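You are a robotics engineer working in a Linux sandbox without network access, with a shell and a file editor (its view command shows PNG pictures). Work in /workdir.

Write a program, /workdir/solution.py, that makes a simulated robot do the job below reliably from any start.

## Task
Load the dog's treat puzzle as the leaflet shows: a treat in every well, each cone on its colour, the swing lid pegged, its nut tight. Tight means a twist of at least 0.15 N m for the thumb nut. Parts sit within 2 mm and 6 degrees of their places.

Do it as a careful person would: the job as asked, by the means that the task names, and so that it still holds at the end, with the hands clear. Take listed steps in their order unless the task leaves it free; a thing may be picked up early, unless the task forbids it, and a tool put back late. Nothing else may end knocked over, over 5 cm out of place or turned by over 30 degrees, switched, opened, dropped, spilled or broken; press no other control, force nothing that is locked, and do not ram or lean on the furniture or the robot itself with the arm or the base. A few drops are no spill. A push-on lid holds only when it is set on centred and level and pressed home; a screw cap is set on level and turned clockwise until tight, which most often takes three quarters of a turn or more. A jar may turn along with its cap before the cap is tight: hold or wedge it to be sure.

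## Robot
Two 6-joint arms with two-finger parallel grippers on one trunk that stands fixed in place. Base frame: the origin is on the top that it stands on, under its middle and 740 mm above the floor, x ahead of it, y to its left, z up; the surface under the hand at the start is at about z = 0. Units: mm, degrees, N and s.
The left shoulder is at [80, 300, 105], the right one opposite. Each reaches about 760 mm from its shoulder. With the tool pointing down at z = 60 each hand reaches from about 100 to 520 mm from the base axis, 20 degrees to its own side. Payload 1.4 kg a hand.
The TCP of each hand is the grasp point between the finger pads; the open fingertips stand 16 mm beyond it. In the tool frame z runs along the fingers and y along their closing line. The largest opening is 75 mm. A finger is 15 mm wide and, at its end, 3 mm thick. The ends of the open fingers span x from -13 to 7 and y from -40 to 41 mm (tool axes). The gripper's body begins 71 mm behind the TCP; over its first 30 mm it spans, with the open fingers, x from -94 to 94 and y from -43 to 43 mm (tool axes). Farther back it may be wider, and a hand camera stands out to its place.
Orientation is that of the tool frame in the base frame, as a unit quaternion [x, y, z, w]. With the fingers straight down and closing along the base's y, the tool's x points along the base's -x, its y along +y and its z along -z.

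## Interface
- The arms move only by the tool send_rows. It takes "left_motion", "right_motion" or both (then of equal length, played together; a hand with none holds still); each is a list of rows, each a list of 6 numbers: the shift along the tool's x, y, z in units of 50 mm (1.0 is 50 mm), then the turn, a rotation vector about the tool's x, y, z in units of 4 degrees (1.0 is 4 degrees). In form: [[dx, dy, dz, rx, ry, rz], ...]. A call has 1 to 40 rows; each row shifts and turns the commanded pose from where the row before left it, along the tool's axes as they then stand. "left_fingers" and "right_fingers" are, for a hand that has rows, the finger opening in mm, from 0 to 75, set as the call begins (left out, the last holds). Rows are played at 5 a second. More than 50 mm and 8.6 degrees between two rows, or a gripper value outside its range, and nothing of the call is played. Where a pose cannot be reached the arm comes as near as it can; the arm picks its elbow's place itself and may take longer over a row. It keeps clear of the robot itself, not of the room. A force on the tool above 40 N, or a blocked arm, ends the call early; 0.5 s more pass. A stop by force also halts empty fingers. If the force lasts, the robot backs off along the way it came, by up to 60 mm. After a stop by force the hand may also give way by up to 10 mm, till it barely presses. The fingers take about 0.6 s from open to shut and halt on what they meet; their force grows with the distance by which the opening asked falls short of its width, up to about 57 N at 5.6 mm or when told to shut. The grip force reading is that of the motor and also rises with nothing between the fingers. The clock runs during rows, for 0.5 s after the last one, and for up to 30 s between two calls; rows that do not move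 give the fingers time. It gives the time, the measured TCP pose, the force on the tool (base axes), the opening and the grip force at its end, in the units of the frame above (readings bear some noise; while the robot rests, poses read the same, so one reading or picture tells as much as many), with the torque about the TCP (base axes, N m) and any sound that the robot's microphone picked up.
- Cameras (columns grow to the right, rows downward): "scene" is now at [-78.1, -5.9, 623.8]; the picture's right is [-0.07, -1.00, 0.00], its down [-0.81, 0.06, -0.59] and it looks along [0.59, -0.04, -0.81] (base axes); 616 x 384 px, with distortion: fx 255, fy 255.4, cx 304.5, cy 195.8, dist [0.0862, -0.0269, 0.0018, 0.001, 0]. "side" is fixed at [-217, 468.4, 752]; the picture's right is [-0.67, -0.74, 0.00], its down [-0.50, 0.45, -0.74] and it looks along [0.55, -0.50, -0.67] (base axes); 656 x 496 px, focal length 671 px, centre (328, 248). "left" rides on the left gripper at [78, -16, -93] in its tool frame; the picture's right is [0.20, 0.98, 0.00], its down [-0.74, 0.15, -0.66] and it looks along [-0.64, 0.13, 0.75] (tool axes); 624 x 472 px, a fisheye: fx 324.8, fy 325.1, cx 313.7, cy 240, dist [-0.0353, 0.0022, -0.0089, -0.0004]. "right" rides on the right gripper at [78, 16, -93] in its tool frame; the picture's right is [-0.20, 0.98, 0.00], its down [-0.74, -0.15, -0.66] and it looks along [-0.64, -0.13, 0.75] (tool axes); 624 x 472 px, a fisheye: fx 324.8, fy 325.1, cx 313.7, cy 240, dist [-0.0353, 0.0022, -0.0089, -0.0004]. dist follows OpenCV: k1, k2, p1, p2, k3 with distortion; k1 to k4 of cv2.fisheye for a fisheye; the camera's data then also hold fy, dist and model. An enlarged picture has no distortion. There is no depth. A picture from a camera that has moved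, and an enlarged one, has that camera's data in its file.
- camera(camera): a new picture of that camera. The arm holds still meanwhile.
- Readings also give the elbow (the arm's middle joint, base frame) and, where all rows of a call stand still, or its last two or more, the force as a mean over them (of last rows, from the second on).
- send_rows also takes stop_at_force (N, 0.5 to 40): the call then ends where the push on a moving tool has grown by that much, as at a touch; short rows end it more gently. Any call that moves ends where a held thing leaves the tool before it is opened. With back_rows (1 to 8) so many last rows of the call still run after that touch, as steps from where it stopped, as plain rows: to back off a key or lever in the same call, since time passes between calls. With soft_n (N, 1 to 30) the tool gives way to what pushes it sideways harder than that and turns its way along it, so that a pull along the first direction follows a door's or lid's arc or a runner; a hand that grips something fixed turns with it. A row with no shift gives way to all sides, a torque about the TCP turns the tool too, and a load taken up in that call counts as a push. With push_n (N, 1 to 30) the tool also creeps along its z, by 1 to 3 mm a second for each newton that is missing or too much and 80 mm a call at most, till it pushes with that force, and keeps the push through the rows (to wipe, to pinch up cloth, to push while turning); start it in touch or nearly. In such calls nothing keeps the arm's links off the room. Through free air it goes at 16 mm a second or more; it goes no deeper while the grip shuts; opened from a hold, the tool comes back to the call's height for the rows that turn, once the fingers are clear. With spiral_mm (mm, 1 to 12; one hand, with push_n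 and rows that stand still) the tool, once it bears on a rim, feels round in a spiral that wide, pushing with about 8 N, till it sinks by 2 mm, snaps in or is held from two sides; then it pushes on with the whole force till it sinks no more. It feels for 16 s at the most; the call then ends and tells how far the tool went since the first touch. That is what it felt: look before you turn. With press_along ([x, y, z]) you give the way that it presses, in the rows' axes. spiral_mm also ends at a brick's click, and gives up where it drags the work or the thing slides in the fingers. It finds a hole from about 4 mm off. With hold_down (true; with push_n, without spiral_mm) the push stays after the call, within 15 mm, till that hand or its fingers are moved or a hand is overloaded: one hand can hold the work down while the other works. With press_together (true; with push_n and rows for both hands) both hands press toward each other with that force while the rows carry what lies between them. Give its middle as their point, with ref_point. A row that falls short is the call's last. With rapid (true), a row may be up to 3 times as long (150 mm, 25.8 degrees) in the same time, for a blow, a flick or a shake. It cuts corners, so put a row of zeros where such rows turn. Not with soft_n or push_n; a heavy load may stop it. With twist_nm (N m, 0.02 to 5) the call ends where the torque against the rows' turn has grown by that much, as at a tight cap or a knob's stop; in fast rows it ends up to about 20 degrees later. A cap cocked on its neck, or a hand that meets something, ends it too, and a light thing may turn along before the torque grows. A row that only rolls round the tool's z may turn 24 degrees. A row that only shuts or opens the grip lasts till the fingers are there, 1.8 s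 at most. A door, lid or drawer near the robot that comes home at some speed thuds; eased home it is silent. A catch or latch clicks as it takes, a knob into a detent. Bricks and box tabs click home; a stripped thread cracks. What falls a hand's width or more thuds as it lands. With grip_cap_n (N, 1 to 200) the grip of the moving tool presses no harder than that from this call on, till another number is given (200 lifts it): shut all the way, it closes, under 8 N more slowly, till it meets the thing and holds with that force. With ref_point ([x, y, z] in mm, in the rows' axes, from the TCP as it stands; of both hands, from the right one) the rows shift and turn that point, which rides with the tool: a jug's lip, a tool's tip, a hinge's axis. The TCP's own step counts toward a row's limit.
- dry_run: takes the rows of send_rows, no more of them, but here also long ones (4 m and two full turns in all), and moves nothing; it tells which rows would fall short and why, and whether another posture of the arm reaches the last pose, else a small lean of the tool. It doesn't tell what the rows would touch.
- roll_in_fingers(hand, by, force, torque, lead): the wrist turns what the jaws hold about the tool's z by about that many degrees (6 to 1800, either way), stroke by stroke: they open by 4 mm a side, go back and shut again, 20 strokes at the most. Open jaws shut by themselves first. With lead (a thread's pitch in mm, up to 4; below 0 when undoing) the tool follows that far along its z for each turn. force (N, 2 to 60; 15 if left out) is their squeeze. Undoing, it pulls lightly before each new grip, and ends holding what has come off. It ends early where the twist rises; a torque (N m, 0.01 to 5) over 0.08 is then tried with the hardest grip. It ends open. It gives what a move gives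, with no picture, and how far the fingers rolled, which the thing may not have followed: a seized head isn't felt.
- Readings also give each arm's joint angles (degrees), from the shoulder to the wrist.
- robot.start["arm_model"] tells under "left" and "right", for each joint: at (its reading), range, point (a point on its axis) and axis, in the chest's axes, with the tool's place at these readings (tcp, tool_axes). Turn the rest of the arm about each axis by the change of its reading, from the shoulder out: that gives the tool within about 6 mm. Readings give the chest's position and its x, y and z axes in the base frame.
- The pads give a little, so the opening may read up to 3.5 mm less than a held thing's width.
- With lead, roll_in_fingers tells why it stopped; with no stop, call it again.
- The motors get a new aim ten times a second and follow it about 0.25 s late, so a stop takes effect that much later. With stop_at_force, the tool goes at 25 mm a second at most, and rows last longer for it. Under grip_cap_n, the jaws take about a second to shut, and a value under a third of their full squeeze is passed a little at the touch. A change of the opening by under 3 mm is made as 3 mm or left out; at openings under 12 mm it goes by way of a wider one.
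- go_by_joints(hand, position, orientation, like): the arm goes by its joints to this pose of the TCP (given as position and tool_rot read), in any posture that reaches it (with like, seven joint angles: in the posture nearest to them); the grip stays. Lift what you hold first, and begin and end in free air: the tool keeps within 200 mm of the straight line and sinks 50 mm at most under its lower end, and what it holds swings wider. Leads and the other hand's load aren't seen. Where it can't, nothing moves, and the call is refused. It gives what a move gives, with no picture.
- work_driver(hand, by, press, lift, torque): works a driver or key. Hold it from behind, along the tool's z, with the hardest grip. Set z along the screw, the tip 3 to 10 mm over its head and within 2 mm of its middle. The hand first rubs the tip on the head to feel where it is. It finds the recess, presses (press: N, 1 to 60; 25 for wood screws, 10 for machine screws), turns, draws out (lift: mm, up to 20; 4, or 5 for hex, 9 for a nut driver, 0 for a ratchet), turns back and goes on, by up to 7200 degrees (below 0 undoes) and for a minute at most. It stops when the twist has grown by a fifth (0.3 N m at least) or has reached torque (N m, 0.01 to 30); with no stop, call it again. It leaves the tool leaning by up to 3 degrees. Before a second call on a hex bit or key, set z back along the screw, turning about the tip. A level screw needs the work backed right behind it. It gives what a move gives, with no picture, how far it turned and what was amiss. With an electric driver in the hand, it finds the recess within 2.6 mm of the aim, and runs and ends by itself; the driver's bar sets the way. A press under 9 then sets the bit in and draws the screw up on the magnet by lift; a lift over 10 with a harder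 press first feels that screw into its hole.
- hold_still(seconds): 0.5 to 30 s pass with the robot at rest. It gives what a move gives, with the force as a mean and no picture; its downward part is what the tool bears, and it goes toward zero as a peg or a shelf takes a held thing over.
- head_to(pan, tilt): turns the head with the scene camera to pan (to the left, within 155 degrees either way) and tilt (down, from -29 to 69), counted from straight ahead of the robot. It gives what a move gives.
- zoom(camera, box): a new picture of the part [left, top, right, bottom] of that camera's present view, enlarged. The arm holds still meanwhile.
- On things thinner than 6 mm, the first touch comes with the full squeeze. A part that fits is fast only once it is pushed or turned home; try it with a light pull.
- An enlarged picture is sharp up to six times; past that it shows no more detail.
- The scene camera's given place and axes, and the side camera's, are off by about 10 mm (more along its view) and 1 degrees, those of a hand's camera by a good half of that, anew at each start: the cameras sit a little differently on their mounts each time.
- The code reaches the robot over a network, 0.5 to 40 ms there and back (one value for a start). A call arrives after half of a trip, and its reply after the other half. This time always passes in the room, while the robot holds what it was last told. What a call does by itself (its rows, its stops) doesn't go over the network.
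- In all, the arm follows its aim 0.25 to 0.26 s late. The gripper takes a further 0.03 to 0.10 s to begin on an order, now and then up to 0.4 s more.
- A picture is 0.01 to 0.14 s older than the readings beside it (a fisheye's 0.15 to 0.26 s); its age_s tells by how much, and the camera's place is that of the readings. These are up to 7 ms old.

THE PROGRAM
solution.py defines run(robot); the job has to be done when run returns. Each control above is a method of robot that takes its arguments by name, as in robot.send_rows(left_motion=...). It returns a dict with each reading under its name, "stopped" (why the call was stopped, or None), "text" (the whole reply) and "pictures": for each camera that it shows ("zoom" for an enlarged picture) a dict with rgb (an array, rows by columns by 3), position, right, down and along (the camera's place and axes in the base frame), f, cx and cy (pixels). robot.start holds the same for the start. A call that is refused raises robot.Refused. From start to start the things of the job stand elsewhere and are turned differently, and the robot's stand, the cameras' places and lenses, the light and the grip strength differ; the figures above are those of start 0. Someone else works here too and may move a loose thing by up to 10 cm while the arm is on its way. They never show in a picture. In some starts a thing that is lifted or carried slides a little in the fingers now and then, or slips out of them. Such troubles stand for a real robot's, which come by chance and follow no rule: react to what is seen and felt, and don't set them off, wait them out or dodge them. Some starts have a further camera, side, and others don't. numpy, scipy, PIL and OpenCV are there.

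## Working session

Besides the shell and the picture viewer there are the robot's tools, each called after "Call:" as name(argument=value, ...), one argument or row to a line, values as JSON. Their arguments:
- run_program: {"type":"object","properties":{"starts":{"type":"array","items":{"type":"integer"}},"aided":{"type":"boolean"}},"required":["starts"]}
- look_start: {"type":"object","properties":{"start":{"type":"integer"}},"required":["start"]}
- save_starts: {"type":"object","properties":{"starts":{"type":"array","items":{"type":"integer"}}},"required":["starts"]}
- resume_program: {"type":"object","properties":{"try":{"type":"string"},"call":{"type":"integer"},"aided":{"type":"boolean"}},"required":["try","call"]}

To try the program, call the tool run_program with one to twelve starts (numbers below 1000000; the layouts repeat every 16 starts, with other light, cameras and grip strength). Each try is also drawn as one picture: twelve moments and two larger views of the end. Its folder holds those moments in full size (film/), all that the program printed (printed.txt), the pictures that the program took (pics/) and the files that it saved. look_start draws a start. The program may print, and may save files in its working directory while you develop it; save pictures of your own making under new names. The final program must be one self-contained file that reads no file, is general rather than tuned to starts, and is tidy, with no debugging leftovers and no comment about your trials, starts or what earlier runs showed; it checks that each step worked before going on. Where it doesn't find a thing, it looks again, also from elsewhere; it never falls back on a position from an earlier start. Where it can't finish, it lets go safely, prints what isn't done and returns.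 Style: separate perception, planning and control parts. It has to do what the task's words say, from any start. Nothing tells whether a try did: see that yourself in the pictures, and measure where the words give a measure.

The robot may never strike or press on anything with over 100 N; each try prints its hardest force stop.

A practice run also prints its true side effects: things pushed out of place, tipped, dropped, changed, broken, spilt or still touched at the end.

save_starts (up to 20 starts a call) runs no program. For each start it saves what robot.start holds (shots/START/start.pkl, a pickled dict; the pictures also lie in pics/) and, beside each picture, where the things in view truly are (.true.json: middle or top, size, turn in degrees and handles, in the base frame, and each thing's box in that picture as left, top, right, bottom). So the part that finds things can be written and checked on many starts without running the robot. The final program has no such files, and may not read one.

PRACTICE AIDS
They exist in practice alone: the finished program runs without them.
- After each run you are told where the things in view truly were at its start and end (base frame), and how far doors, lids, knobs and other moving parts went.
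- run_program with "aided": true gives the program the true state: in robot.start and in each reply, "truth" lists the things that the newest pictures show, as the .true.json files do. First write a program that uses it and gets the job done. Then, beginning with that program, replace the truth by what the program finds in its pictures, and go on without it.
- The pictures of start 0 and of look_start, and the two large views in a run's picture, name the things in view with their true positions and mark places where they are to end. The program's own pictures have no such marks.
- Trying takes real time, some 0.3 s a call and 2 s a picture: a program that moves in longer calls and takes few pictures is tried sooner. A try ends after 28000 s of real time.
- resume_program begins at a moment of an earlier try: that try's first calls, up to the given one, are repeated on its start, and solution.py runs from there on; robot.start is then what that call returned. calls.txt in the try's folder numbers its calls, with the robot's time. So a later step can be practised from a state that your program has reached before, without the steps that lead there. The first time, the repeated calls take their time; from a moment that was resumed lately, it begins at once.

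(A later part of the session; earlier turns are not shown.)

```bash
cd /workdir; cat prog/e_control.py prog/f_lookout.py
```

```text
# ======================================================================================================================
# Control
# ======================================================================================================================

DITHER = np.outer((-1) ** np.arange(12) * np.linspace(1, 0, 12, endpoint=False), [0.7, 0.6, -0.8, 1.0, 1.5, 1.5])
FRICTION_LAG = np.array([0.2, 0.3, 0.15, 0.3, 0.35, 0.3])
MOST_TRIM = 1.5         # by which a joint can sag under its command; beyond that, the command is not what it is taken for
HELD_UP = 3.5           # by which the tool trails its aim when it has met something
BEARING_DOWN = 10.0     # by which the aim lies under the tool to make the soft arm press
PARK_BEARING = 75.0
CAMERA_PLACE = np.array([77.6, -16.1, -93.3])   # in the frame of the left tool


class Setback(Exception):
    """A step did not go as expected; the table has to be looked at again."""


def box_around(pixels, size, spare):
    low, high = pixels.min(0) - spare, pixels.max(0) + spare
    middle, half = np.clip((low + high) / 2, 0, size), np.maximum((high - low) / 2, 55)
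    return [int(edge) for edge in np.r_[np.maximum(middle - half, 0), np.minimum(middle + half, size)]]


class Arm:
    """Moves one arm to true poses. Its joints sag and stick, so every aim is checked against the readings."""

    def __init__(self, robot, side, table):
        self.robot, self.side, self.table = robot, side, table
        self.model = Kinematics(robot.start, side)
        self.bias = np.zeros(3)                 # to be added to the tool's position as it is read
        self._note(robot.start)
        self.lens = View(robot.start["pictures"][side])
        self.mount = inv(self.reading) @ self.lens.pose
        self.mount[:3, 3] = CAMERA_PLACE * [1, self.model.outward, 1]
        self._refine(self.lens, 1.0)
        self.command, self.trim = self.joints, np.zeros(6)
        self.held, self.hold = None, None       # the kind in the fingers, and its pose in the tool's frame
        self.parked = None

    def _note(self, reply):
        rotation = Rotation.from_quat(reply[self.side + "_tool_rot"]).as_rotvec(degrees=True)
        self.reading = shift(reply[self.side + "_position"] + self.bias) @ turn(rotation)
        self.joints = self.model.inverse(self.reading)
        self.width = reply[self.side + "_gripper_width"]

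    def _refine(self, view, gain):
        """Corrects the reading of the tool by the place of its camera, which is read more truly."""
        error = view.eye - (self.reading @ self.mount)[:3, 3]
        self.bias, self.reading = self.bias + gain * error, shift(error) @ self.reading
        self.joints = self.model.inverse(self.reading)

    @property
    def pose(self):
        return self.model.pose(self.joints)

    @property
    def points(self):
        load = [] if self.held is None else [apply(self.hold, self.held.points[::4])]
        return np.vstack([hand_points(self.width), *load])

    # --------------------------------------------------------------------------------------------------------- moving

    def _rows(self, path):
        poses = self.model.forward(np.vstack([self.command, path]))
        steps = inv(poses[:-1]) @ poses[1:]
        return np.c_[steps[:, :3, 3] / 50, rotation_of(steps) / 4]

    def _send(self, rows, opening=None, **options):
        if opening is not None:
            options[self.side + "_fingers"] = float(np.clip(opening, 0, WIDEST))
        reply = self.robot.send_rows(**{self.side + "_motion": rows.tolist()}, **options)
        self.parked = None
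        self._note(reply)
        return reply

    def play(self, path, **options):
        """Commands the joint angles, one to a row. True if that ended at a torque given among the options."""
        for start in range(0, len(path), 40):
            part = path[start:start + 40]
            reply = self._send(self._rows(part), **options)
            self.command = part[-1]
            if reply["stopped"] or "out of reach" in reply["text"]:
                self.command, self.trim = self.joints, np.zeros(6)
                if "torque" in str(reply["stopped"]):
                    return True
                raise Setback(f"the {self.side} arm was stopped: {reply['stopped'] or 'out of reach'}")
        return False

    def follow(self, joints, step=28.0, swing=6.0, **options):
        """Passes through the joint angles in rows of at most step mm and swing degrees, and comes to rest."""
        way = np.vstack([self.command, joints + self.trim])
        rows = self._rows(way[1:])
        lengths = [norm(rows[:, :3]) * 50 / step, norm(rows[:, 3:]) * 4 / swing, abs(np.diff(way, axis=0)).max(1) / 7]
        run = np.r_[0, np.cumsum(np.max(lengths, 0) + 1e-6)]
        at = np.linspace(0, run[-1], int(run[-1]) + 2)[1:]
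        return self.play(np.array([np.interp(np.r_[at, at[-1]], run, column) for column in way.T]).T, **options)

    def line(self, pose, step=12.0):
        """Goes straight to the pose, leading each joint by as much as its friction holds it back."""
        first = self.model.pose(self.command - self.trim)
        joints = self.model.joints(between(first, pose, 2 + int(norm(gap(pose, first)[:3]) / 10)))
        self.follow(joints + FRICTION_LAG * np.clip((joints - self.joints) / 0.6, -1, 1), step)

    def settle(self, pose, within):
        """Comes to rest at the pose. A fading dither shakes the joints out of their friction."""
        aim, trim, above = self.model.joints(pose), self.trim, np.inf
        if norm(gap(pose, self.pose)) > 6:
            self.line(pose)
        for gain in (0.9, 0.6, 0.5, 0.4):
            self.play(aim + self.trim + np.vstack([DITHER, np.zeros((2, 6))]))
            before, above = above, self.pose[2, 3] - pose[2, 3]
            if above > 1.5 * HELD_UP and abs(above - before) < 2.5:
                self.command, self.trim = self.joints + trim, trim
                raise Setback(f"the {self.side} hand has met something")
            wanted = self.trim + gain * (aim - self.joints)
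            self.trim = np.clip(wanted, -MOST_TRIM, MOST_TRIM)
            self.command = self.command - (wanted - self.trim)
            if norm(gap(pose, self.pose)[:3] * [1, 1, 0.5]) < within:
                break

    def lower(self, pose, stage=9.0, free_to=0.0):
        """Goes straight down to the pose in stages, and gives up where it is held up. Returns the height left.

        A further push tells that from friction. It steers against drift in free air, which ends at free_to above the pose."""
        height, steer = self.pose[2, 3] - pose[2, 3], np.zeros(3)
        for z in np.linspace(height, 0, 2 + int(abs(height) / stage))[1:]:
            self.line(shift(steer + z * UP) @ pose, step=5.0)
            miss = gap(self.pose, pose)[:3]
            if miss[2] > z + HELD_UP:
                steer[2] -= 3.0
                self.line(shift(steer + z * UP) @ pose, step=5.0)
                if self.pose[2, 3] - pose[2, 3] > miss[2] - 1.4:
                    return miss[2]
            if z >= free_to:
                steer[:2] = np.clip(steer[:2] - 0.8 * miss[:2], -1.5, 1.5)
        return self.pose[2, 3] - pose[2, 3]

    def rise(self, straight=0.0):
        """Goes up by so much without turning, and on to travelling height."""
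        if straight:
            self.line(eased(self.model, shift(straight * UP) @ self.pose[None])[0], step=7.0)
        top = eased(self.model, self.pose[None], self.points)[0]
        if top[2, 3] > self.pose[2, 3] + 3:
            self.follow(self._slope(self.pose, top))

    def _slope(self, first, last):
        return self.model.joints(eased(self.model, between(first, last, 6)))

    def _route(self, pose):
        ends = eased(self.model, np.array([self.pose, pose]), self.points)
        return plan_crossing(self.model, *ends, self.points, self.table.walls())

    def cross(self, pose, **options):
        """Goes at travelling height to the pose, or to above it."""
        self.rise()
        self.follow(self._route(pose), **options)
        if abs(self.command - self.trim - self.joints).max() > MOST_TRIM:
            self.command = self.joints + self.trim

    def hover(self, pose, within, **options):
        """Crosses to the pose, comes down to it and settles there."""
        self.cross(pose, **options)
        self.follow(self._slope(self.pose, pose), step=16.0)
        self.settle(eased(self.model, pose[None])[0], within)

    def choose(self, tools, cost, purpose):
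        """The index of the most promising tool pose to which the robot's own body leaves a way."""
        for index in by_promise(tools, cost):
            route = self._route(tools[index])
            slope = self._slope(self.model.pose(route[-1]), tools[index])
            way = np.vstack([route[::-1 - len(route) // 30][::-1], slope, self.model.joints(tools[index])])
            if "fall short" not in self.robot.dry_run(**{self.side + "_motion": self._rows(way + self.trim).tolist()})["text"]:
                return index
        raise Setback(f"the {self.side} arm has no way to {purpose}")

    def park(self, bearing=PARK_BEARING):
        if self.parked != bearing:
            self.cross(self.model.polar(bearing * self.model.outward, 240, 195.0, tilt=10.0))
            self.parked = bearing

    # -------------------------------------------------------------------------------------------------------- fingers

    def set_fingers(self, opening, rows=3, **options):
        self.play(np.tile(self.command, (rows, 1)), opening=opening, **options)

    def grip(self, kind, hold):
        self.set_fingers(0, rows=3 + max(3, int((self.width - kind.width) / 3)), grip_cap_n=kind.squeeze)
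        self.held, self.hold = kind, hold
        if not self.holding():
            self.let_go(JAW_PLAY)
            raise Setback(f"the fingers did not close on the {kind.name}")

    def holding(self):
        return self.held is not None and -6 < self.width - self.held.width < 4.5

    def let_go(self, play):
        kind, self.held = self.held, None
        self.set_fingers(max(self.width, kind.width) + 2 * play)

    def feel_in(self, radius):
        """Presses down and searches in a spiral for the way in."""
        self._send(np.zeros((3, 6)), push_n=6, spiral_mm=radius, press_along=(-UP @ self.pose[:3, :3]).tolist())
        self.command = self.joints + self.trim

    def _nearest(self, poses):
        return norm(rotation_of(inv(self.pose) @ poses)).argmin()

    def twist(self, stroke, torque, swing):
        """Turns on through a stroke, bearing down so that the work does not turn along. True if the torque is reached."""
        pressing = shift(0, 0, -BEARING_DOWN) @ stroke[self._nearest(stroke):]
        self.line(pressing[0], step=4.0)
        if self.follow(self.model.joints(pressing), swing=swing, twist_nm=torque):
            return True
        self.line(stroke[-1], step=4.0)
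        return False

    def turn_back(self, stroke):
        self.follow(self.model.joints(stroke[self._nearest(stroke)::-1]), swing=7.0)
        self.settle(stroke[0], within=1.2)

    # --------------------------------------------------------------------------------------------------------- camera

    def raw_look(self, points=None):
        """A picture with its pose as the robot reads it; enlarged, if points are given that it is to show."""
        if points is None:
            view = View(self.robot.camera(camera=self.side)["pictures"][self.side])
        else:
            pixels = self.lens.pixels(apply(self.lens.pose @ inv(self.pose @ self.mount @ self.model.camera_slip), points))
            view = View(self.robot.zoom(camera=self.side, box=box_around(pixels, self.lens.size, 25))["pictures"]["zoom"])
        self._refine(view, 0.25)
        return view

    def look(self, points=None):
        """The same with its true pose."""
        view = self.raw_look(points)
        view.pose = self.model.camera(self.joints, view.pose)
        return view

    def hidden(self, view, load=True):
        """The mask of what the fingers, and what they hold, cover in a picture."""
        solids = [apply(self.pose, finger(side, self.width)[k:k + 18]) for side in (-1, 1) for k in (0, 12, 24)]
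        if load and self.held is not None:
            solids += [apply(self.pose @ self.hold, solid) for solid in self.held.solids]
        return view.cover(solids, grow=round(0.8 * view.scale(self.pose[:3, 3])))


class Body:
    """The two arms, of which one works at a time, and the head."""

    def __init__(self, robot, table):
        self.robot = robot
        self.arms = {side: Arm(robot, side, table) for side in ("left", "right")}
        self.models = {side: arm.model for side, arm in self.arms.items()}
        self.head_lens, self.head_error = None, np.eye(4)

    def use(self, side):
        """That arm, with the other one out of its way."""
        for other, arm in self.arms.items():
            if other != side and arm.parked != PARK_BEARING:
                arm.park()
        return self.arms[side]

    def nearest_arm(self, point):
        return self.use(min(self.models, key=lambda side: self.models[side].radius(point)))

    def park(self, bearing=PARK_BEARING):
        for arm in sorted(self.arms.values(), key=lambda arm: arm.parked is not None):
            arm.park(bearing)

    def face_table(self):
        self.robot.head_to(pan=0, tilt=62)

    def look(self, points=None):
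        """A picture of the head's camera; enlarged, if points are given that it is to show."""
        if points is None:
            view = self.head_lens = View(self.robot.camera(camera="scene")["pictures"]["scene"])
        else:
            box = box_around(self.head_lens.pixels(points), self.head_lens.size, 0)
            view = View(self.robot.zoom(camera="scene", box=box)["pictures"]["zoom"])
        view.pose = self.head_error @ view.pose
        return view


# ======================================================================================================================
# Looking: where perception and control together keep the map of the table up to date
# ======================================================================================================================

TABLE_BOX = (-60, 760, -640, 660)
BOARD_BOX = (40, 600, -400, 450)
TILES = [[[x, y, 0] for x in xs for y in ys] for xs in ((-30, 300), (220, 560)) for ys in ((-620, -130), (-240, 260), (150, 640))]


class Lookout:
    def __init__(self, body, table):
        self.body, self.table = body, table

    def get_bearings(self, first_view):
        """Brings both arms and the head's camera into one frame, by way of the board."""
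        body, table = self.body, self.table
        table.feet = [model.base for model in body.models.values()]
        table.board = search_board(first_view, BOARD_BOX)
        table.leaflet, table.trays = search_furniture(first_view, TABLE_BOX, table.board)
        body.face_table()
        seen = self.board_from_head()
        for _ in range(4):
            boards = [self.calibrate(body.use(side)) for side in body.arms]
            before, seen = seen, self.board_from_head()
            if norm(gap(seen, before)[[0, 1, 5]]) < 6:
                break
        else:
            raise Setback("the board does not stay still")
        table.board = between(*boards, 2)[0]
        for model, board in zip(body.models.values(), boards):
            model.stand = table.board @ inv(board) @ model.stand
        table.feet = [apply(model.stand, model.base) for model in body.models.values()]
        body.head_error = table.board @ inv(seen)
        table.leaflet, table.trays = search_furniture(body.look(), TABLE_BOX, table.board)

    def calibrate(self, arm):
        """Finds the errors of an arm and its camera from its latest looks at the board, once these agree."""
        table, sightings, views, poses = self.table, [], [], []
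        for _ in range(4 * SIGHTINGS):
            poses = poses or list(plan_sightings(arm.model, arm.lens, arm.mount, table))
            pose = eased(arm.model, poses.pop()[None], arm.points)[0]
            arm.cross(pose, opening=WIDEST)
            arm.settle(pose, within=10)
            view = arm.raw_look()
            views.append(view)
            seen = locate_board(view, table.board, UNKNOWN)
            if seen is None:
                continue
            if norm(gap(seen, table.board)[:2]) > 45:
                poses, sightings = [], []
            table.board = levelled(seen)
            sightings.append((arm.joints, view.pose, inv(view.pose) @ seen))
            if len(sightings) >= SIGHTINGS:
                tip_rays = view.rays(find_fingertips(views, arm.mount)) @ view.pose[:3, :3]
                board, misfit = arm.model.calibrate(sightings[-SIGHTINGS:], tip_rays)
                if misfit < 2:
                    return board
        raise Setback(f"the {arm.side} camera could not be calibrated on the board")

    # ------------------------------------------------------------------------------------------------ the whole table

    def board_from_head(self):
        self.body.park()
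        for attempt in range(4):
            view = self.body.look()
            rough = search_board(view, BOARD_BOX) if attempt % 2 else self.table.board
            view = self.body.look(apply(rough, [[x, y, 0] for x in (-150, 150) for y in (-105, 105)]))
            seen = locate_board(view, rough, UNKNOWN, cargo=self.table.cargo())
            if seen is not None:
                return seen
        raise Setback("the board is not in sight")

    def survey(self):
        """Maps the loose things anew."""
        self.table.board, self.table.loose = levelled(self.board_from_head()), []
        self.look_over_table()

    def search(self):
        """Looks for what the survey has missed: with the arms elsewhere, and with the hands' cameras."""
        self.body.park(15.0)
        self.look_over_table()
        for side in self.body.arms:
            arm = self.body.use(side)
            for pose in plan_search(arm.model):
                arm.cross(pose, opening=WIDEST)
                self.take_stock(arm.look())

    def look_over_table(self):
        self.take_stock(self.body.look(), [LID])
        for tile in TILES:
            self.take_stock(self.body.look(tile))

    def take_stock(self, view, kinds=PARTS):
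        for kind in kinds:
            for readings in find_parts(view, kind, self.table.level):
                agreement, pose = readings[0]
                self.table.note(Thing(kind, pose, 12 * max(0.0, 0.75 - agreement)))

    # ---------------------------------------------------------------------------------------------- from close at hand

    def see_board(self, arm):
        """A picture of the hand's camera and the board's pose in it."""
        view = arm.look()
        board = locate_board(view, self.table.board, ON_LEVEL, arm.hidden(view), self.table.cargo())
        if board is None:
            raise Setback("the board is not where it was")
        self.table.board = levelled(board)
        return view, board

    def find_thing(self, arm, thing):
        """Makes out how a thing lies that the map has only roughly."""
        view, kind = arm.look(), thing.kind
        guesses = [(0.6, thing.pose)]
        for readings in find_parts(view, kind, self.table.level):
            if norm((Thing(kind, readings[0][1]).middle - thing.middle)[:2]) < 22:
                guesses += [reading for lean in kind.rests
                            for reading in [r for r in readings if abs(lean_of(r[1]) - lean) < 1][:2]]
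        guesses = [pose for _, pose in sorted(guesses, key=lambda reading: -reading[0])]
        view = view if kind is LID else arm.look(apply(guesses[0], kind.points))
        self._update(thing, locate_resting(view, kind, guesses, arm.hidden(view)), 25)
        thing.pose = lifted(view, thing)

    def see_thing(self, arm, thing):
        """Measures the pose of a thing that lies just under the hand."""
        view = arm.look(None if thing.kind is LID else thing.points)
        self._update(thing, locate_resting(view, thing.kind, [thing.pose], arm.hidden(view)), 8)

    @staticmethod
    def _update(thing, pose, within):
        if pose is None or norm((Thing(thing.kind, pose).middle - thing.middle)[:2]) > within:
            raise Setback(f"the {thing.kind.name} is not where it was seen")
        thing.pose = aligned(thing.kind, pose, thing.pose)

    def see_load(self, arm):
        """Measures how the part lies in the fingers."""
        kind = arm.held
        if not arm.holding():
            raise Setback(f"the {kind.name} has slipped out of the fingers")
        view = arm.look(None if kind is LID else apply(arm.pose @ arm.hold, kind.points))
        expected = arm.pose @ arm.hold
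        pose = locate_held(view, kind, expected, arm.pose @ shift(0, 0, FINGERTIP - BITE), arm.hidden(view, load=False))
        if pose is None:
            raise Setback(f"the {kind.name} cannot be made out in the fingers")
        arm.hold = inv(arm.pose) @ aligned(kind, pose, expected)

    def see_place(self, arm, place):
        """The pose of a place at the level of the board, and how far its mouth is off that."""
        view, board = self.see_board(arm)
        return place.pose(board, 0), lid_offset(view, place, board, arm.hidden(view)) if place.kind is PEG else np.zeros(3)

    def inspect(self, arm, place):
        """Whether the place, which the hand is above, holds its part as it should."""
        view, board = self.see_board(arm)
        kind, home = place.kind, place.pose(board)
        if kind is not LID:
            view = arm.look(apply(home, np.vstack([kind.body.points, kind.body.points + 12 * UP])))
        if kind is TREAT:
            return well_is_filled(view, place, board)
        pose = locate_placed(view, place, board, arm.hidden(view))
        return pose is not None and place.holds(aligned(kind, pose, home), board)
```

```bash
cd /workdir; cat prog/d_planning.py
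```

```text
# ======================================================================================================================
# Planning
# ======================================================================================================================

DOWN = about("y", 180.0)
FINGERTIP = 16.0        # beyond the TCP
BITE, NIBBLE = 6.0, -3.0    # by which the fingertips reach past a part's axis: as a rule, and at the least
WIDEST = 75.0           # opening of the fingers
JAW_PLAY = 5.0          # on each side of a part that is to be taken
RAKE = 16.0             # by which a finger may push a part along as the fingers shut
TRAVEL_HEIGHT = 92.0    # of the lowest point of the hand and its load
JOINT_MARGIN = 8.0
STRAIGHT_ELBOW = 20.0   # below this angle the arm is all but stretched out
NEAR_FOOT = 130.0       # within this radius of its foot, an arm's camera doesn't see what lies under the raised hand
SIGHTINGS = 7           # looks at the board that calibrate an arm
NUT_PLAY = 7.0          # on each side of the nut while the hand turns back
STROKE_STEP = 5         # between the poses of a stroke
RELAY_COST = 2.0        # of setting a part down on its way
TILTS = np.arange(-180, 180, 5)
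# Points of the left hand, each with the distance that the robot keeps between it and the axis of its own shoulder
HAND_BULK = np.array([[77, -19, -109, 54], [-7, 46, -60, 54], [-7, -46, -60, 54], [-49, 21, -86, 80], [-49, -21, -86, 80]])


class Kinematics:
    """One arm: a swivel, three pitch joints, a wrist yaw and a roll, with the errors that calibration has found."""

    def __init__(self, start, side):
        model, chest = start["arm_model"][side], np.array(start["chest position"])
        real = [i for i, axis in enumerate(model["axis"]) if any(axis)]
        self.zero = np.array(model["at"])[real]
        self.limits = np.array(model["range"])[real]
        self.limits[2, 0] = STRAIGHT_ELBOW
        self.points = np.array(model["point"])[real] + chest
        self.axes = unit(np.array(model["axis"])[real])
        self.tool = pose_of(model["tool_axes"], model["tcp"] + chest)
        self.base = self.points[0] * [1, 1, 0]
        self.outward = np.sign(self.base[1])
        square = np.r_[0, self.zero[1:4], 90, 0]
        square[3] += rotation_of(DOWN @ inv(self.forward(square)))[1]
        links = self._links(square)
        self.points = np.array([apply(link, point) for link, point in zip(links, self.points)])
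        self.axes = np.array([link[:3, :3] @ axis for link, axis in zip(links, self.axes)])
        self.tool, self.zero = links[-1] @ self.tool, square
        self.offsets, self.stand, self.camera_slip = np.zeros(6), np.eye(4), np.eye(4)

    def _links(self, joints):
        links, pose = [], np.eye(4)
        for point, axis, angle in zip(self.points, self.axes, np.moveaxis(joints - self.zero, -1, 0)):
            pose = pose @ shift(point) @ turn(np.multiply.outer(angle, axis)) @ shift(-point)
            links.append(pose)
        return links

    def forward(self, joints):
        """The tool's pose as the robot reads it."""
        return self._links(joints)[-1] @ self.tool

    def inverse(self, poses):
        """Elbow-up joint angles for poses as the robot reads them; out of reach, the elbow is past its limit."""
        wrist = np.r_[self.points[5, :2], self.points[4, 2]]
        motion = poses.reshape(-1, 4, 4) @ inv(self.tool)
        at = apply(motion, wrist[None])[:, 0] - self.base
        swivel = np.degrees(np.arctan2(at[:, 1], at[:, 0]))
        pitch, yaw, roll = Rotation.from_matrix((about("z", -swivel) @ motion)[:, :3, :3]).as_euler("YXZ", True).T
        shoulder, elbow, knuckle, centre = (np.vstack([self.points[1:4], wrist]) - self.base) @ [1, 0, -1j]
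        upper, fore = elbow - shoulder, knuckle - elbow
        span = norm(at[:, :2]) - 1j * at[:, 2] - (centre - knuckle) * np.exp(1j * np.radians(pitch)) - shoulder
        bend = np.arccos(np.clip((abs(span) ** 2 - abs(upper) ** 2 - abs(fore) ** 2) / (2 * abs(upper * fore)), -1, 1))
        bend -= np.angle(fore / upper)
        lift = np.angle(span / (upper + fore * np.exp(1j * bend)))
        lift, bend = np.degrees(lift), np.degrees(bend)
        turns = np.stack([swivel, lift, bend, pitch - lift - bend, yaw, roll], 1)
        return (self.zero + turns * np.sign(self.axes.sum(1))).reshape(poses.shape[:-2] + (6,))

    def pose(self, joints):
        """Where the tool truly is."""
        return self.stand @ self.forward(joints + self.offsets)

    def joints(self, poses):
        return self.inverse(inv(self.stand) @ poses) - self.offsets

    def camera(self, joints, reported):
        return self.pose(joints) @ inv(self.forward(joints)) @ reported @ self.camera_slip

    def margin(self, joints):
        return np.minimum(joints - self.limits[:, 0], self.limits[:, 1] - joints).min(-1) - JOINT_MARGIN

    def body_room(self, joints):
        """The room between the hand and the arm's own shoulder and upper arm."""
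        links = self._links(joints)
        bulk = apply(links[-1] @ self.tool, HAND_BULK[:, :3] * [1, self.outward, 1])
        shoulder = distance_to(apply(inv(links[0]), bulk), self.base + [33, 0, 0], self.base + [35, 0, 124])
        upper_arm = distance_to(apply(inv(links[1]), bulk), self.points[1], self.points[2]) - 8
        return (np.minimum(shoulder, upper_arm) - HAND_BULK[:, 3]).min(-1)

    def trespass(self, points):
        """From 0 to 1, how much the other arm or the head's mast is in the way to each point."""
        flat = points * [1, 1, 0]
        return np.maximum(ramp(norm(flat - self.base * [1, -1, 1]), 190, 110), ramp(distance_to(0 * UP, self.base, flat), 90, 70))

    def radius(self, point):
        return norm((point - self.base)[:2])

    def bearing(self, poses):
        offset = poses[..., :3, 3] - self.base
        return np.degrees(np.arctan2(offset[..., 1], offset[..., 0]))

    def polar(self, bearing, radius, z, heading=0.0, tilt=0.0):
        """Tool poses around the arm's foot; a positive tilt points the fingers away from it."""
        return (shift(self.base + UP * z) @ about("z", bearing) @ shift(radius, 0, 0)
                @ about("z", heading) @ about("y", -tilt) @ DOWN)

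    def calibrate(self, sightings, tip_rays):
        """Fits the errors to (joints, reported camera, board in the camera's frame) and to the rays of the fingertips.

        Returns the board's pose and the misfit, which is about 1 when all is well."""
        joints, reported, boards = (np.array(column) for column in zip(*sightings))
        first = levelled(reported[0] @ boards[0])
        mount = inv(self.forward(joints[0])) @ reported[0]
        noise = np.outer(norm(boards[:, :3, 3]) / 200, [0.4, 0.4, 0.4, 0.12, 0.12, 0.12])

        def adopt(x):
            self.offsets, self.camera_slip = x[:6], nudge(x[6:12])
            self.stand = shift(self.base + UP * x[12]) @ turn([x[13], x[14], 0]) @ shift(-self.base)
            return first @ nudge([x[15], x[16], 0, 0, 0, x[17]])

        def misses(x):
            error = inv(adopt(x)) @ self.camera(joints, reported) @ boards
            tips = apply(inv(mount @ self.camera_slip), [[4 + x[18], side * (39.3 + x[19]), FINGERTIP] for side in (-1, 1)])
            return np.r_[(np.c_[error[:, :3, 3], rotation_of(error)] / noise).ravel(), np.cross(tips, tip_rays).ravel() / 0.2]

        x, left = solve(misses, [2] * 6 + [5, 5, 9] + [0.7] * 3 + [4, 1, 1, 50, 50, 10, 0.5, 0.4])
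        return adopt(x), np.sqrt(np.mean(left ** 2))


# ---------------------------------------------------------------------------------------------------------- obstacles

def finger(side, opening):
    """Corners of one finger in the tool's frame."""
    sections = ((0, -4.5, 4.5, 2.5), (8, -8, 6, 4), (20, -13, 7, 7), (36, -16, 10, 16), (55, -20, 14, 27), (87, -24, 20, 30))
    return np.array([[x, side * (opening / 2 + y), FINGERTIP - up] for up, back, front, thick in sections
                     for x, share in ((back, 1), ((back + front) / 2, 0.9), (front, 0.5)) for y in (0, share * thick)])


def hand_points(opening):
    plate = [[x, y, -71] for x in (-94, -47, 0) for y in (-43, 0, 43)]
    camera = [[x, y, z] for x, z in ((50, -85), (94, -80), (94, -115)) for y in (-30, 0, 30)]
    wrist = [[x, y, z] for x, y in ((-90, 0), (-44, 42), (-44, -42)) for z in (-130, -200)]
    return np.vstack([finger(-1, opening), finger(1, opening), plate, camera, wrist])


def block(pose, size, top, corner=0.0):
    """An upright prism with a rounded rectangle as its footprint."""
    return [*pose[:2, 3], np.radians(yaw_of(pose)), size[0] / 2 - corner, size[1] / 2 - corner, corner, top]


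def post(point, radius, top):
    return block(shift(point), (2 * radius, 2 * radius), top, radius)


def block_around(thing):
    points = thing.points
    (x, y), size, yaw = cv2.minAreaRect(np.float32(points[:, :2]))
    corner = min(size) / 2 if lean_of(thing.pose) < 30 and thing.kind is not LID else 5
    return block(shift(x, y, 0) @ about("z", yaw), size, points[:, 2].max(), corner)


def clearance(points, blocks):
    """For each set of points, its least distance from the blocks; below 0 inside one."""
    least = np.full(points.shape[:-2], 50.0)
    for x, y, yaw, half_length, half_width, corner, top in blocks:
        local = (points[..., 0] - x + 1j * (points[..., 1] - y)) * np.exp(-1j * yaw)
        u, v = abs(local.real) - half_length, abs(local.imag) - half_width
        aside = np.hypot(np.maximum(u, 0), np.maximum(v, 0)) + np.minimum(np.maximum(u, v), 0) - corner
        least = np.minimum(least, np.maximum(aside, points[..., 2] - top).min(-1))
    return least


@dataclass
class Table:
    """What is known of the things on the table."""
    places: list
    feet: list = field(default_factory=list)        # of the arms
    board: np.ndarray = None
    leaflet: np.ndarray = None
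    trays: list = field(default_factory=list)
    loose: list = field(default_factory=list)
    holders: list = field(default_factory=list)     # the sockets in which the pegs stood
    letdowns: list = field(default_factory=list)    # (side, thing) where that arm could not take the thing

    def level(self, point):
        surfaces = [(thing.pose, LID_SIZE, BOARD_TOP + LID.height) for thing in self.placed(self.board) if thing.kind is LID]
        surfaces += [(self.board, BOARD_SIZE, BOARD_TOP), *((tray, TRAY_SIZE, TRAY_FLOOR) for tray in self.trays)]
        return next((z for pose, size, z in surfaces if np.all(abs(apply(inv(pose), point)[:2]) < np.divide(size, 2))), 0.0)

    def placed(self, board):
        return [Thing(place.kind, place.pose(board)) for place in self.places if place.filled]

    def cargo(self):
        """The solids that stand on the board, in its frame."""
        return [apply(thing.pose, solid) for thing in self.placed(np.eye(4)) if thing.kind is not TREAT
                for solid in thing.kind.body.solids]

    def thing_at(self, place):
        return next(iter(Thing(place.kind, place.pose(self.board)).kin(self.loose, 26)), None)

    def note(self, thing):
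        """Adds a loose thing, unless it is printed on the leaflet, part of the robot, in its place or known better."""
        printed = apply(inv(self.leaflet), thing.middle)
        if printed[0] > 0 and abs(printed[1]) < LEAFLET_WIDTH / 2 + 0.4 * printed[0]:
            return
        if not -60 < thing.middle[0] < 600 or abs(thing.middle[1]) > 700:
            return
        if min(norm((thing.middle - foot)[:2]) for foot in [*self.feet, 0 * UP]) < 62 or thing.kin(self.placed(self.board), 26):
            return
        known = thing.kin(self.loose, 18)
        if all(thing.doubt < other.doubt for other in known):
            self.loose = [other for other in self.loose if other not in known] + [thing]

    def remove(self, thing):
        """Notes that a thing has been taken. A peg that stood upright leaves its socket behind."""
        self.loose.remove(thing)
        self.letdowns = [(side, other) for side, other in self.letdowns if other is not thing]
        if thing.kind is PEG and lean_of(thing.pose) < 30:
            self.holders.append(thing.middle)

    def distrust(self, side, thing):
        return 3 * thing.doubt + sum(4 if who == side else 2 for who, other in self.letdowns if thing.kin([other], 20))

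    def walls(self):
        """What the hand cannot pass over: the head's mast and the leaning leaflet."""
        return [post([0, 0, 0], 28, 900), *(block(self.leaflet @ shift(150 + 0.42 * z, 0, 0), (300, LEAFLET_WIDTH + 30), z + 30)
                                            for z in range(0, 270, 30))]

    def blocks(self, without=None):
        out = [*self.walls(), post([0, 0, 0], 48, 60), *(post(holder, 12, 18) for holder in self.holders),
               *(post(foot, 42, 150) for foot in self.feet), *(block(shift(foot - [8, 0, 0]), (70, 205), 5) for foot in self.feet),
               block(self.board, BOARD_SIZE, BOARD_TOP, 24), post(apply(self.board, [*STUD, 0]), 5, BOARD_TOP + STUD_HEIGHT)]
        length, width = TRAY_SIZE
        for tray in self.trays:
            out.append(block(tray, TRAY_SIZE, TRAY_FLOOR - 2))
            for side in (-1, 1):
                out.append(block(tray @ shift(side * (length / 2 - 2), 0, 0), (4, width), TRAY_RIM))
                out.append(block(tray @ shift(0, side * (width / 2 - 2), 0), (length, 4), TRAY_RIM))
        others = [thing for thing in self.loose if thing is not without and thing.doubt < 1.5]
        return out + [block_around(thing) for thing in others + self.placed(self.board)]


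# ------------------------------------------------------------------------------------------------------------- grasps

def headings(kind):
    return about("z", np.arange(0, 360, kind.period or 15))


def grasps(kind, bite=BITE):
    """Tool poses in the part's frame, by tilt about the closing line and by heading."""
    tilt = np.radians(TILTS)
    tips = np.c_[-bite * np.sin(tilt), 0 * tilt, kind.waist + (kind.grip - kind.waist) * np.cos(tilt) + 3 * np.sin(2 * abs(tilt))]
    return headings(kind)[None] @ (shift(tips) @ about("y", TILTS) @ DOWN @ shift(0, 0, -FINGERTIP))[:, None]


def rate(arm, tools, opening, blocks, rise):
    """A cost for each tool pose, from which the hand must also be able to rise straight; infinite if it won't do."""
    cost = np.full(tools.shape[:-2], np.inf)
    usable = (tools[..., 2, 2] < -0.3) & (abs(tools[..., 2, 1]) < 0.35)
    if not usable.any():
        return cost
    poses = tools[usable]
    joints = arm.joints(poses)
    margin = np.minimum(arm.margin(joints), arm.margin(arm.joints(shift(0, 0, rise) @ poses)))
    points, fingers = apply(poses, hand_points(opening)), 2 * len(finger(1, opening))
    near = [b for b in blocks if norm(poses[0, :2, 3] - b[:2]) < 300 + sum(b[3:6])]
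    room = np.minimum(clearance(points[:, :fingers], near), clearance(points[:, fingers:], near) - 5)
    body_room = arm.body_room(joints)
    tilt = np.degrees(np.arccos(np.clip(-poses[:, 2, 2], -1, 1)))
    barred = (margin < 0) | (room < -4) | (body_room < -5) | (points[..., 2].min(1) < 0) | (points[:, fingers:, 2].min(1) < 8)
    cost[usable] = np.where(barred, np.inf, (tilt / 14) ** 2 + 0.5 * ramp(margin, 8, 0) ** 2 + 0.3 * (joints[:, 5] / 100) ** 2
                            + 1.5 * ramp(room, 8, 0) ** 2 + 3 * np.maximum(1 - room, 0) + 25 * arm.trespass(poses[:, :3, 3])
                            + 6 * ramp(body_room, 22, 0) + 8 * ramp(body_room, 5, -5))
    return cost


def rate_taking(arm, kind, pose, blocks):
    return rate(arm, pose @ grasps(kind), kind.width + 2 * JAW_PLAY, blocks, 20)


def ways_to_take(arm, table, thing):
    """Openings of the fingers, each with the tool poses in the thing's frame and their costs.

    Near its foot the hand may have to keep its distance: it reaches less far, or off centre so that a finger rakes."""
    kind, blocks, ways = thing.kind, table.blocks(thing), []
    near, rake = arm.radius(thing.middle) < NEAR_FOOT, min(RAKE, (WIDEST - kind.width) / 2 - JAW_PLAY)
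    for bite, aside in product((BITE, NIBBLE), (0, -rake, rake)) if near else [(BITE, 0)]:
        opening, tools = kind.width + 2 * (JAW_PLAY + abs(aside)), grasps(kind, bite) @ shift(0, aside, 0)
        ways.append((opening, tools, rate(arm, thing.pose @ tools, opening, blocks, 20) + 0.25 * abs(aside) + 0.4 * (BITE - bite)))
    return [np.array(column) for column in zip(*ways)]


def rate_placing(arm, table, place, holds, without=None):
    """The same for tool poses in the part's frame at a place; it is good to have the rings in the camera's view."""
    tools = place.pose(table.board, place.release) @ holds
    cost = rate(arm, tools, place.kind.width + 6, table.blocks(without), place.entry - place.release + 8)
    rings = apply(inv(tools), apply(table.board, [[*xy, 0] for xy in RINGS.values()]))
    return cost + 0.25 * ramp(rings[..., 0], 30, 70).sum(-1)


def rate_setting_down(arm, table, kind, hold, spots):
    """Tool poses by spot and heading with their costs. If the fingers stick out below the part, it has to drop a little."""
    tools = np.array(spots)[:, None] @ headings(kind) @ inv(hold)
    floors = np.array([table.level(spot[:3, 3]) for spot in spots])[:, None]
    drop = np.maximum(floors + 1 - apply(tools, hand_points(kind.width))[..., 2].min(-1), 0)
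    tools[..., 2, 3] += drop
    cost = rate(arm, tools, kind.width + 2 * JAW_PLAY, table.blocks(), 22)
    return tools, cost + drop + 0.02 * np.arange(len(spots))[:, None]


def by_promise(tools, cost, count=40):
    """Indices of the usable tool poses, the cheapest first; each makes those like it less promising."""
    cost, turns = cost.copy(), tools[..., :3, :3].reshape(cost.shape + (9,))
    while count and np.isfinite(cost.min()):
        best, count = np.unravel_index(cost.argmin(), cost.shape), count - 1
        yield best
        cost += 3 * ramp(norm(turns - turns[best]), 0.7, 0)
        cost[best] = np.inf


def free_spots(table, kind, without=None):
    """Poses on the table where a part can be set down with room around it, those within reach of both arms first."""
    spots = []
    for lean in kind.rests:
        radius = max(kind.width, kind.height) / 2 + 18
        rim = np.vstack([lathed([(radius, 0), (radius / 2, 0)], 12) + [x, 0, TRAY_FLOOR + 2]
                         for x in (np.linspace(-88, 88, 5) if kind is LID else [0])])
        grid = np.array([shift(x, y, 0) @ about("z", yaw) for x in range(110, 440, 30) for y in range(-330, 331, 30)
                         for yaw in (range(0, 180, 30) if kind is LID else [0])])
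        grid = grid[clearance(apply(grid, rim), table.blocks(without)) > 0]
        grid = grid[np.argsort(np.max([norm(grid[:, :3, 3] - foot) for foot in table.feet], 0))[:12 if lean else 36]]
        spots += [shift(0, 0, table.level(spot[:3, 3])) @ spot @ about("z", yaw) @ kind.resting(lean)
                  for spot in grid for yaw in (range(0, 360, 45) if lean == 90 else [0])]
    return spots


@dataclass
class Move:
    """One arm takes a thing at one tilt and brings it to its place, or to a spot from where it can be taken better."""
    cost: float
    side: str = None
    thing: Thing = None
    place: Place = None
    onward: np.ndarray = None     # by tilt, the cost of setting it down
    spot: np.ndarray = None


def plan_move(arms, table, places):
    """The best next move toward filling one of the places; None if no arm can do one."""
    moves, relays = [Move(np.inf)], []
    things = [thing for thing in table.loose if any(thing.kind is place.kind for place in places)]
    taking = {(side, thing): ways_to_take(arm, table, thing)[2].min((0, 2)) + table.distrust(side, thing)
              for side, arm in arms.items() for thing in things}
    astray = [table.thing_at(place) for place in places]
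    for place, itself in zip(places, astray):
        placing = {side: rate_placing(arm, table, place, grasps(place.kind), itself).min(1) for side, arm in arms.items()}
        for (side, thing), cost in taking.items():
            if thing.kind is place.kind and (thing is itself or itself is None and thing not in astray):
                moves.append(Move((cost + placing[side]).min(), side, thing, place, placing[side]))
                relays.append((cost.min() + np.min(list(placing.values())) + RELAY_COST, side, thing, place, placing))
    bound, side, thing, place, placing = min(relays, key=lambda relay: relay[0], default=[np.inf] * 5)
    if bound < min(move.cost for move in moves):
        blocks = table.blocks(thing)
        for spot in free_spots(table, thing.kind, thing):
            if thing.kind is PEG and lean_of(spot) < 30:
                continue
            there = {other: rate_taking(arm, thing.kind, spot, blocks).min(1) for other, arm in arms.items()}
            onward = min((there[other] + placing[other]).min() for other in arms)
            moves.append(Move((taking[side, thing] + there[side]).min() + RELAY_COST + onward, side, thing, place, there[side], spot))
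    best = min(moves, key=lambda move: move.cost)
    return best if np.isfinite(best.cost) else None


def plan_stroke(arm, table, place, grasp, any_heading=False):
    """Tool poses in the nut's frame that turn it clockwise as far as the arm can, from the grasp or the best heading."""
    ring = about("z", -np.arange(0, 360, STROKE_STEP)) @ grasp
    usable = np.isfinite(rate(arm, place.pose(table.board) @ ring, NUT.width + 2 * NUT_PLAY, table.blocks(), 15))
    runs = np.cumprod([np.roll(usable, -first) for first in range(len(ring) if any_heading else 1)], 1).sum(1)
    return np.roll(ring, -runs.argmax(), 0)[:runs.max()]


def plan_tightening(arms, table, place):
    """The arm and the stroke with which the nut is best screwed down."""
    options = [(side, plan_stroke(arm, table, place, grasp, any_heading=True), abs(tilt))
               for side, arm in arms.items() for tilt, grasp in zip(TILTS, grasps(NUT)[:, 0]) if abs(tilt) <= 40]
    return max(options, key=lambda option: len(option[1]) * (1 - option[2] / 60))[:2]


# -------------------------------------------------------------------------------------------------------------- paths

def eased(arm, poses, points=None):
    """The poses tilted and pushed outward as far as the arm needs; with points, raised till those can travel."""
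    each, room = np.arange(len(poses)), 3 if points is None else 16
    for _ in range(2):
        frames = about("z", arm.bearing(poses))
        options = turn(-np.arange(0, 50, 1.5)[:, None, None] * frames[:, :3, 1]) @ poses
        options[..., :3, 3] = poses[:, :3, 3]
        if points is not None:
            options[..., 2, 3] += np.maximum(TRAVEL_HEIGHT - apply(options, points)[..., 2].min(-1), 0)
        poses = options[np.minimum(arm.margin(arm.joints(options)), -0.5).argmax(0), each]
        if arm.body_room(arm.joints(poses)).min() >= room:
            break
        options = shift(np.arange(0, 130, 4)[:, None, None] * frames[:, :3, 0]) @ poses
        poses = options[np.minimum(arm.body_room(arm.joints(options)), room).argmax(0), each]
    return poses


def plan_crossing(arm, first, last, points, walls):
    """Joint angles from one raised pose to another; the hand is drawn in on the way if a wall is in between."""
    best = None, -np.inf
    needed = min(10, *clearance(apply(np.array([first, last]), points), walls)) - 2
    for radius in (None, 280, 168):
        drawn_in = [arm.polar(arm.bearing(end), radius, 125.0) for end in (first, last)] if radius else []
        stations = arm.joints(np.array([first, *drawn_in, last]))
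        joints = np.vstack([np.linspace(a, b, 2 + int(abs(b - a).max() / 5))[1:] for a, b in zip(stations, stations[1:])])
        poses = eased(arm, arm.pose(joints), points)
        spare = clearance(apply(poses, points), walls).min() - needed
        if spare > best[1]:
            best = arm.joints(poses), spare
        if spare >= 0:
            break
    return best[0]


def plan_look(arm, point):
    """A tool pose from which the hand's camera looks steeply down on a point. Near the foot the wrist has to bend aside."""
    bearing = arm.bearing(shift(point))
    if arm.radius(point) < NEAR_FOOT:
        return arm.polar(np.clip(bearing, -105, 105), 160, 125.0, heading=-90.0 * arm.outward, tilt=-30.0)
    return arm.polar(bearing, max(200, arm.radius(point) + 10), 135.0, tilt=-8.0)


def plan_search(arm):
    """Tool poses from which the hand's camera sees all around the arm, and into the nook that its foot hides from the head."""
    around = [arm.polar(bearing * arm.outward, 230, 170.0, tilt=-12.0) for bearing in range(-60, 121, 45)]
    return around + [plan_look(arm, arm.polar(bearing * arm.outward, 90, 0.0)[:3, 3]) for bearing in (110, 60, 10)]


def plan_sightings(arm, lens, mount, table):
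    """Tool poses, as unlike each other as can be, from which the hand's camera sees the whole board."""
    poses = np.array([arm.polar(arm.bearing(table.board) + aside, radius, z, heading, tilt)
                      for aside in (-18, 0, 18) for radius in (200, 260, 320, 380, 430) for z in (105.0, 145.0)
                      for heading in (-75, -40, 0, 40, 75) for tilt in (-10, 5, 18)])
    joints = arm.joints(poses)
    poses = poses[(arm.margin(joints) > 0) & (arm.body_room(joints) > 20)
                  & (clearance(apply(poses, hand_points(WIDEST)), table.walls()) > 25)]
    wells = apply(table.board, [[*xy, 0] for xy in WELLS])
    shown = lens.inside(lens.pixels(apply(lens.pose @ inv(poses @ mount), wells)), 50).sum(1)
    slant = unit(apply(poses, mount[None, :3, 3])[:, 0] - table.board[:3, 3])[:, 2]
    quality = shown + 8 * np.minimum(slant, 0.7)
    poses = poses[quality >= min(quality.max() - 0.6, np.sort(quality)[-5 * SIGHTINGS:][0])]
    joints = arm.joints(poses) * [2, 1, 1, 1, 2, 0.5]
    chosen = [norm(joints - joints.mean(0)).argmin()]
    while len(chosen) < SIGHTINGS:
        chosen.append(norm(joints[:, None] - joints[chosen]).min(1).argmax())
    return poses[sorted(chosen, key=lambda i: joints[i, 5])]
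```

```bash
cd /workdir; grep SETBACK runs/036_*/trace.txt | cut -c1-200
```

```text
runs/036_start57/trace.txt:[264 444s] SETBACK the treat has slipped out of the fingers
runs/036_start59/trace.txt:[171 270s] SETBACK the left arm was stopped: out of reach
runs/036_start70/trace.txt:[168 270s] SETBACK the treat is not where it was seen
runs/036_start70/trace.txt:[313 497s] SETBACK the right arm was stopped: stopped in row 13 (right hand): the held thing left the tool; the commanded pose is now the measured one
runs/036_start70/trace.txt:[366 572s] SETBACK no swing lid is in sight and in reach
runs/036_start70/trace.txt:[419 649s] SETBACK no swing lid is in sight and in reach
runs/036_start70/trace.txt:[472 725s] SETBACK no swing lid is in sight and in reach
runs/036_start70/trace.txt:[525 801s] SETBACK no swing lid is in sight and in reach
runs/036_start70/trace.txt:[578 878s] SETBACK no swing lid is in sight and in reach
runs/036_start70/trace.txt:[631 955s] SETBACK no swing lid is in sight and in reach
runs/036_start70/trace.txt:[684 1032s] SETBACK no swing lid is in sight and in reach
runs/036_start72/trace.txt:[240 347s] SETBACK the left arm was stopped: out of reach
runs/036_start72/trace.txt:[305 396s] SETBACK the left arm was stopped: out of reach
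runs/036_start72/trace.txt:[306 397s] SETBACK the left arm was stopped: out of reach
runs/036_start72/trace.txt:[307 398s] SETBACK the left arm was stopped: out of reach
runs/036_start72/trace.txt:[308 399s] SETBACK the left arm was stopped: out of reach
runs/036_start72/trace.txt:[309 399s] SETBACK the left arm was stopped: out of reach
runs/036_start72/trace.txt:[310 400s] SETBACK the left arm was stopped: out of reach
runs/036_start72/trace.txt:[311 401s] SETBACK the left arm was stopped: out of reach
runs/036_start72/trace.txt:[312 402s] SETBACK the left arm was stopped: out of reach
runs/036_start72/trace.txt:[313 402s] SETBACK the left arm was stopped: out of reach
runs/036_start72/trace.txt:[314 403s] SETBACK the left arm was stopped: out of reach
runs/036_start72/trace.txt:[315 404s] SETBACK the left arm was stopped: out of reach
runs/036_start72/trace.txt:[316 405s] SETBACK the left arm was stopped: out of reach
runs/036_start72/trace.txt:[319 408s] SETBACK the left arm was stopped: out of reach
runs/036_start79/trace.txt:[585 1058s] SETBACK the left arm was stopped: stopped in row 11 (left hand): the held thing left the tool; the commanded pose is now the measured one
runs/036_start88/trace.txt:[205 284s] SETBACK the left arm was stopped: out of reach
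```

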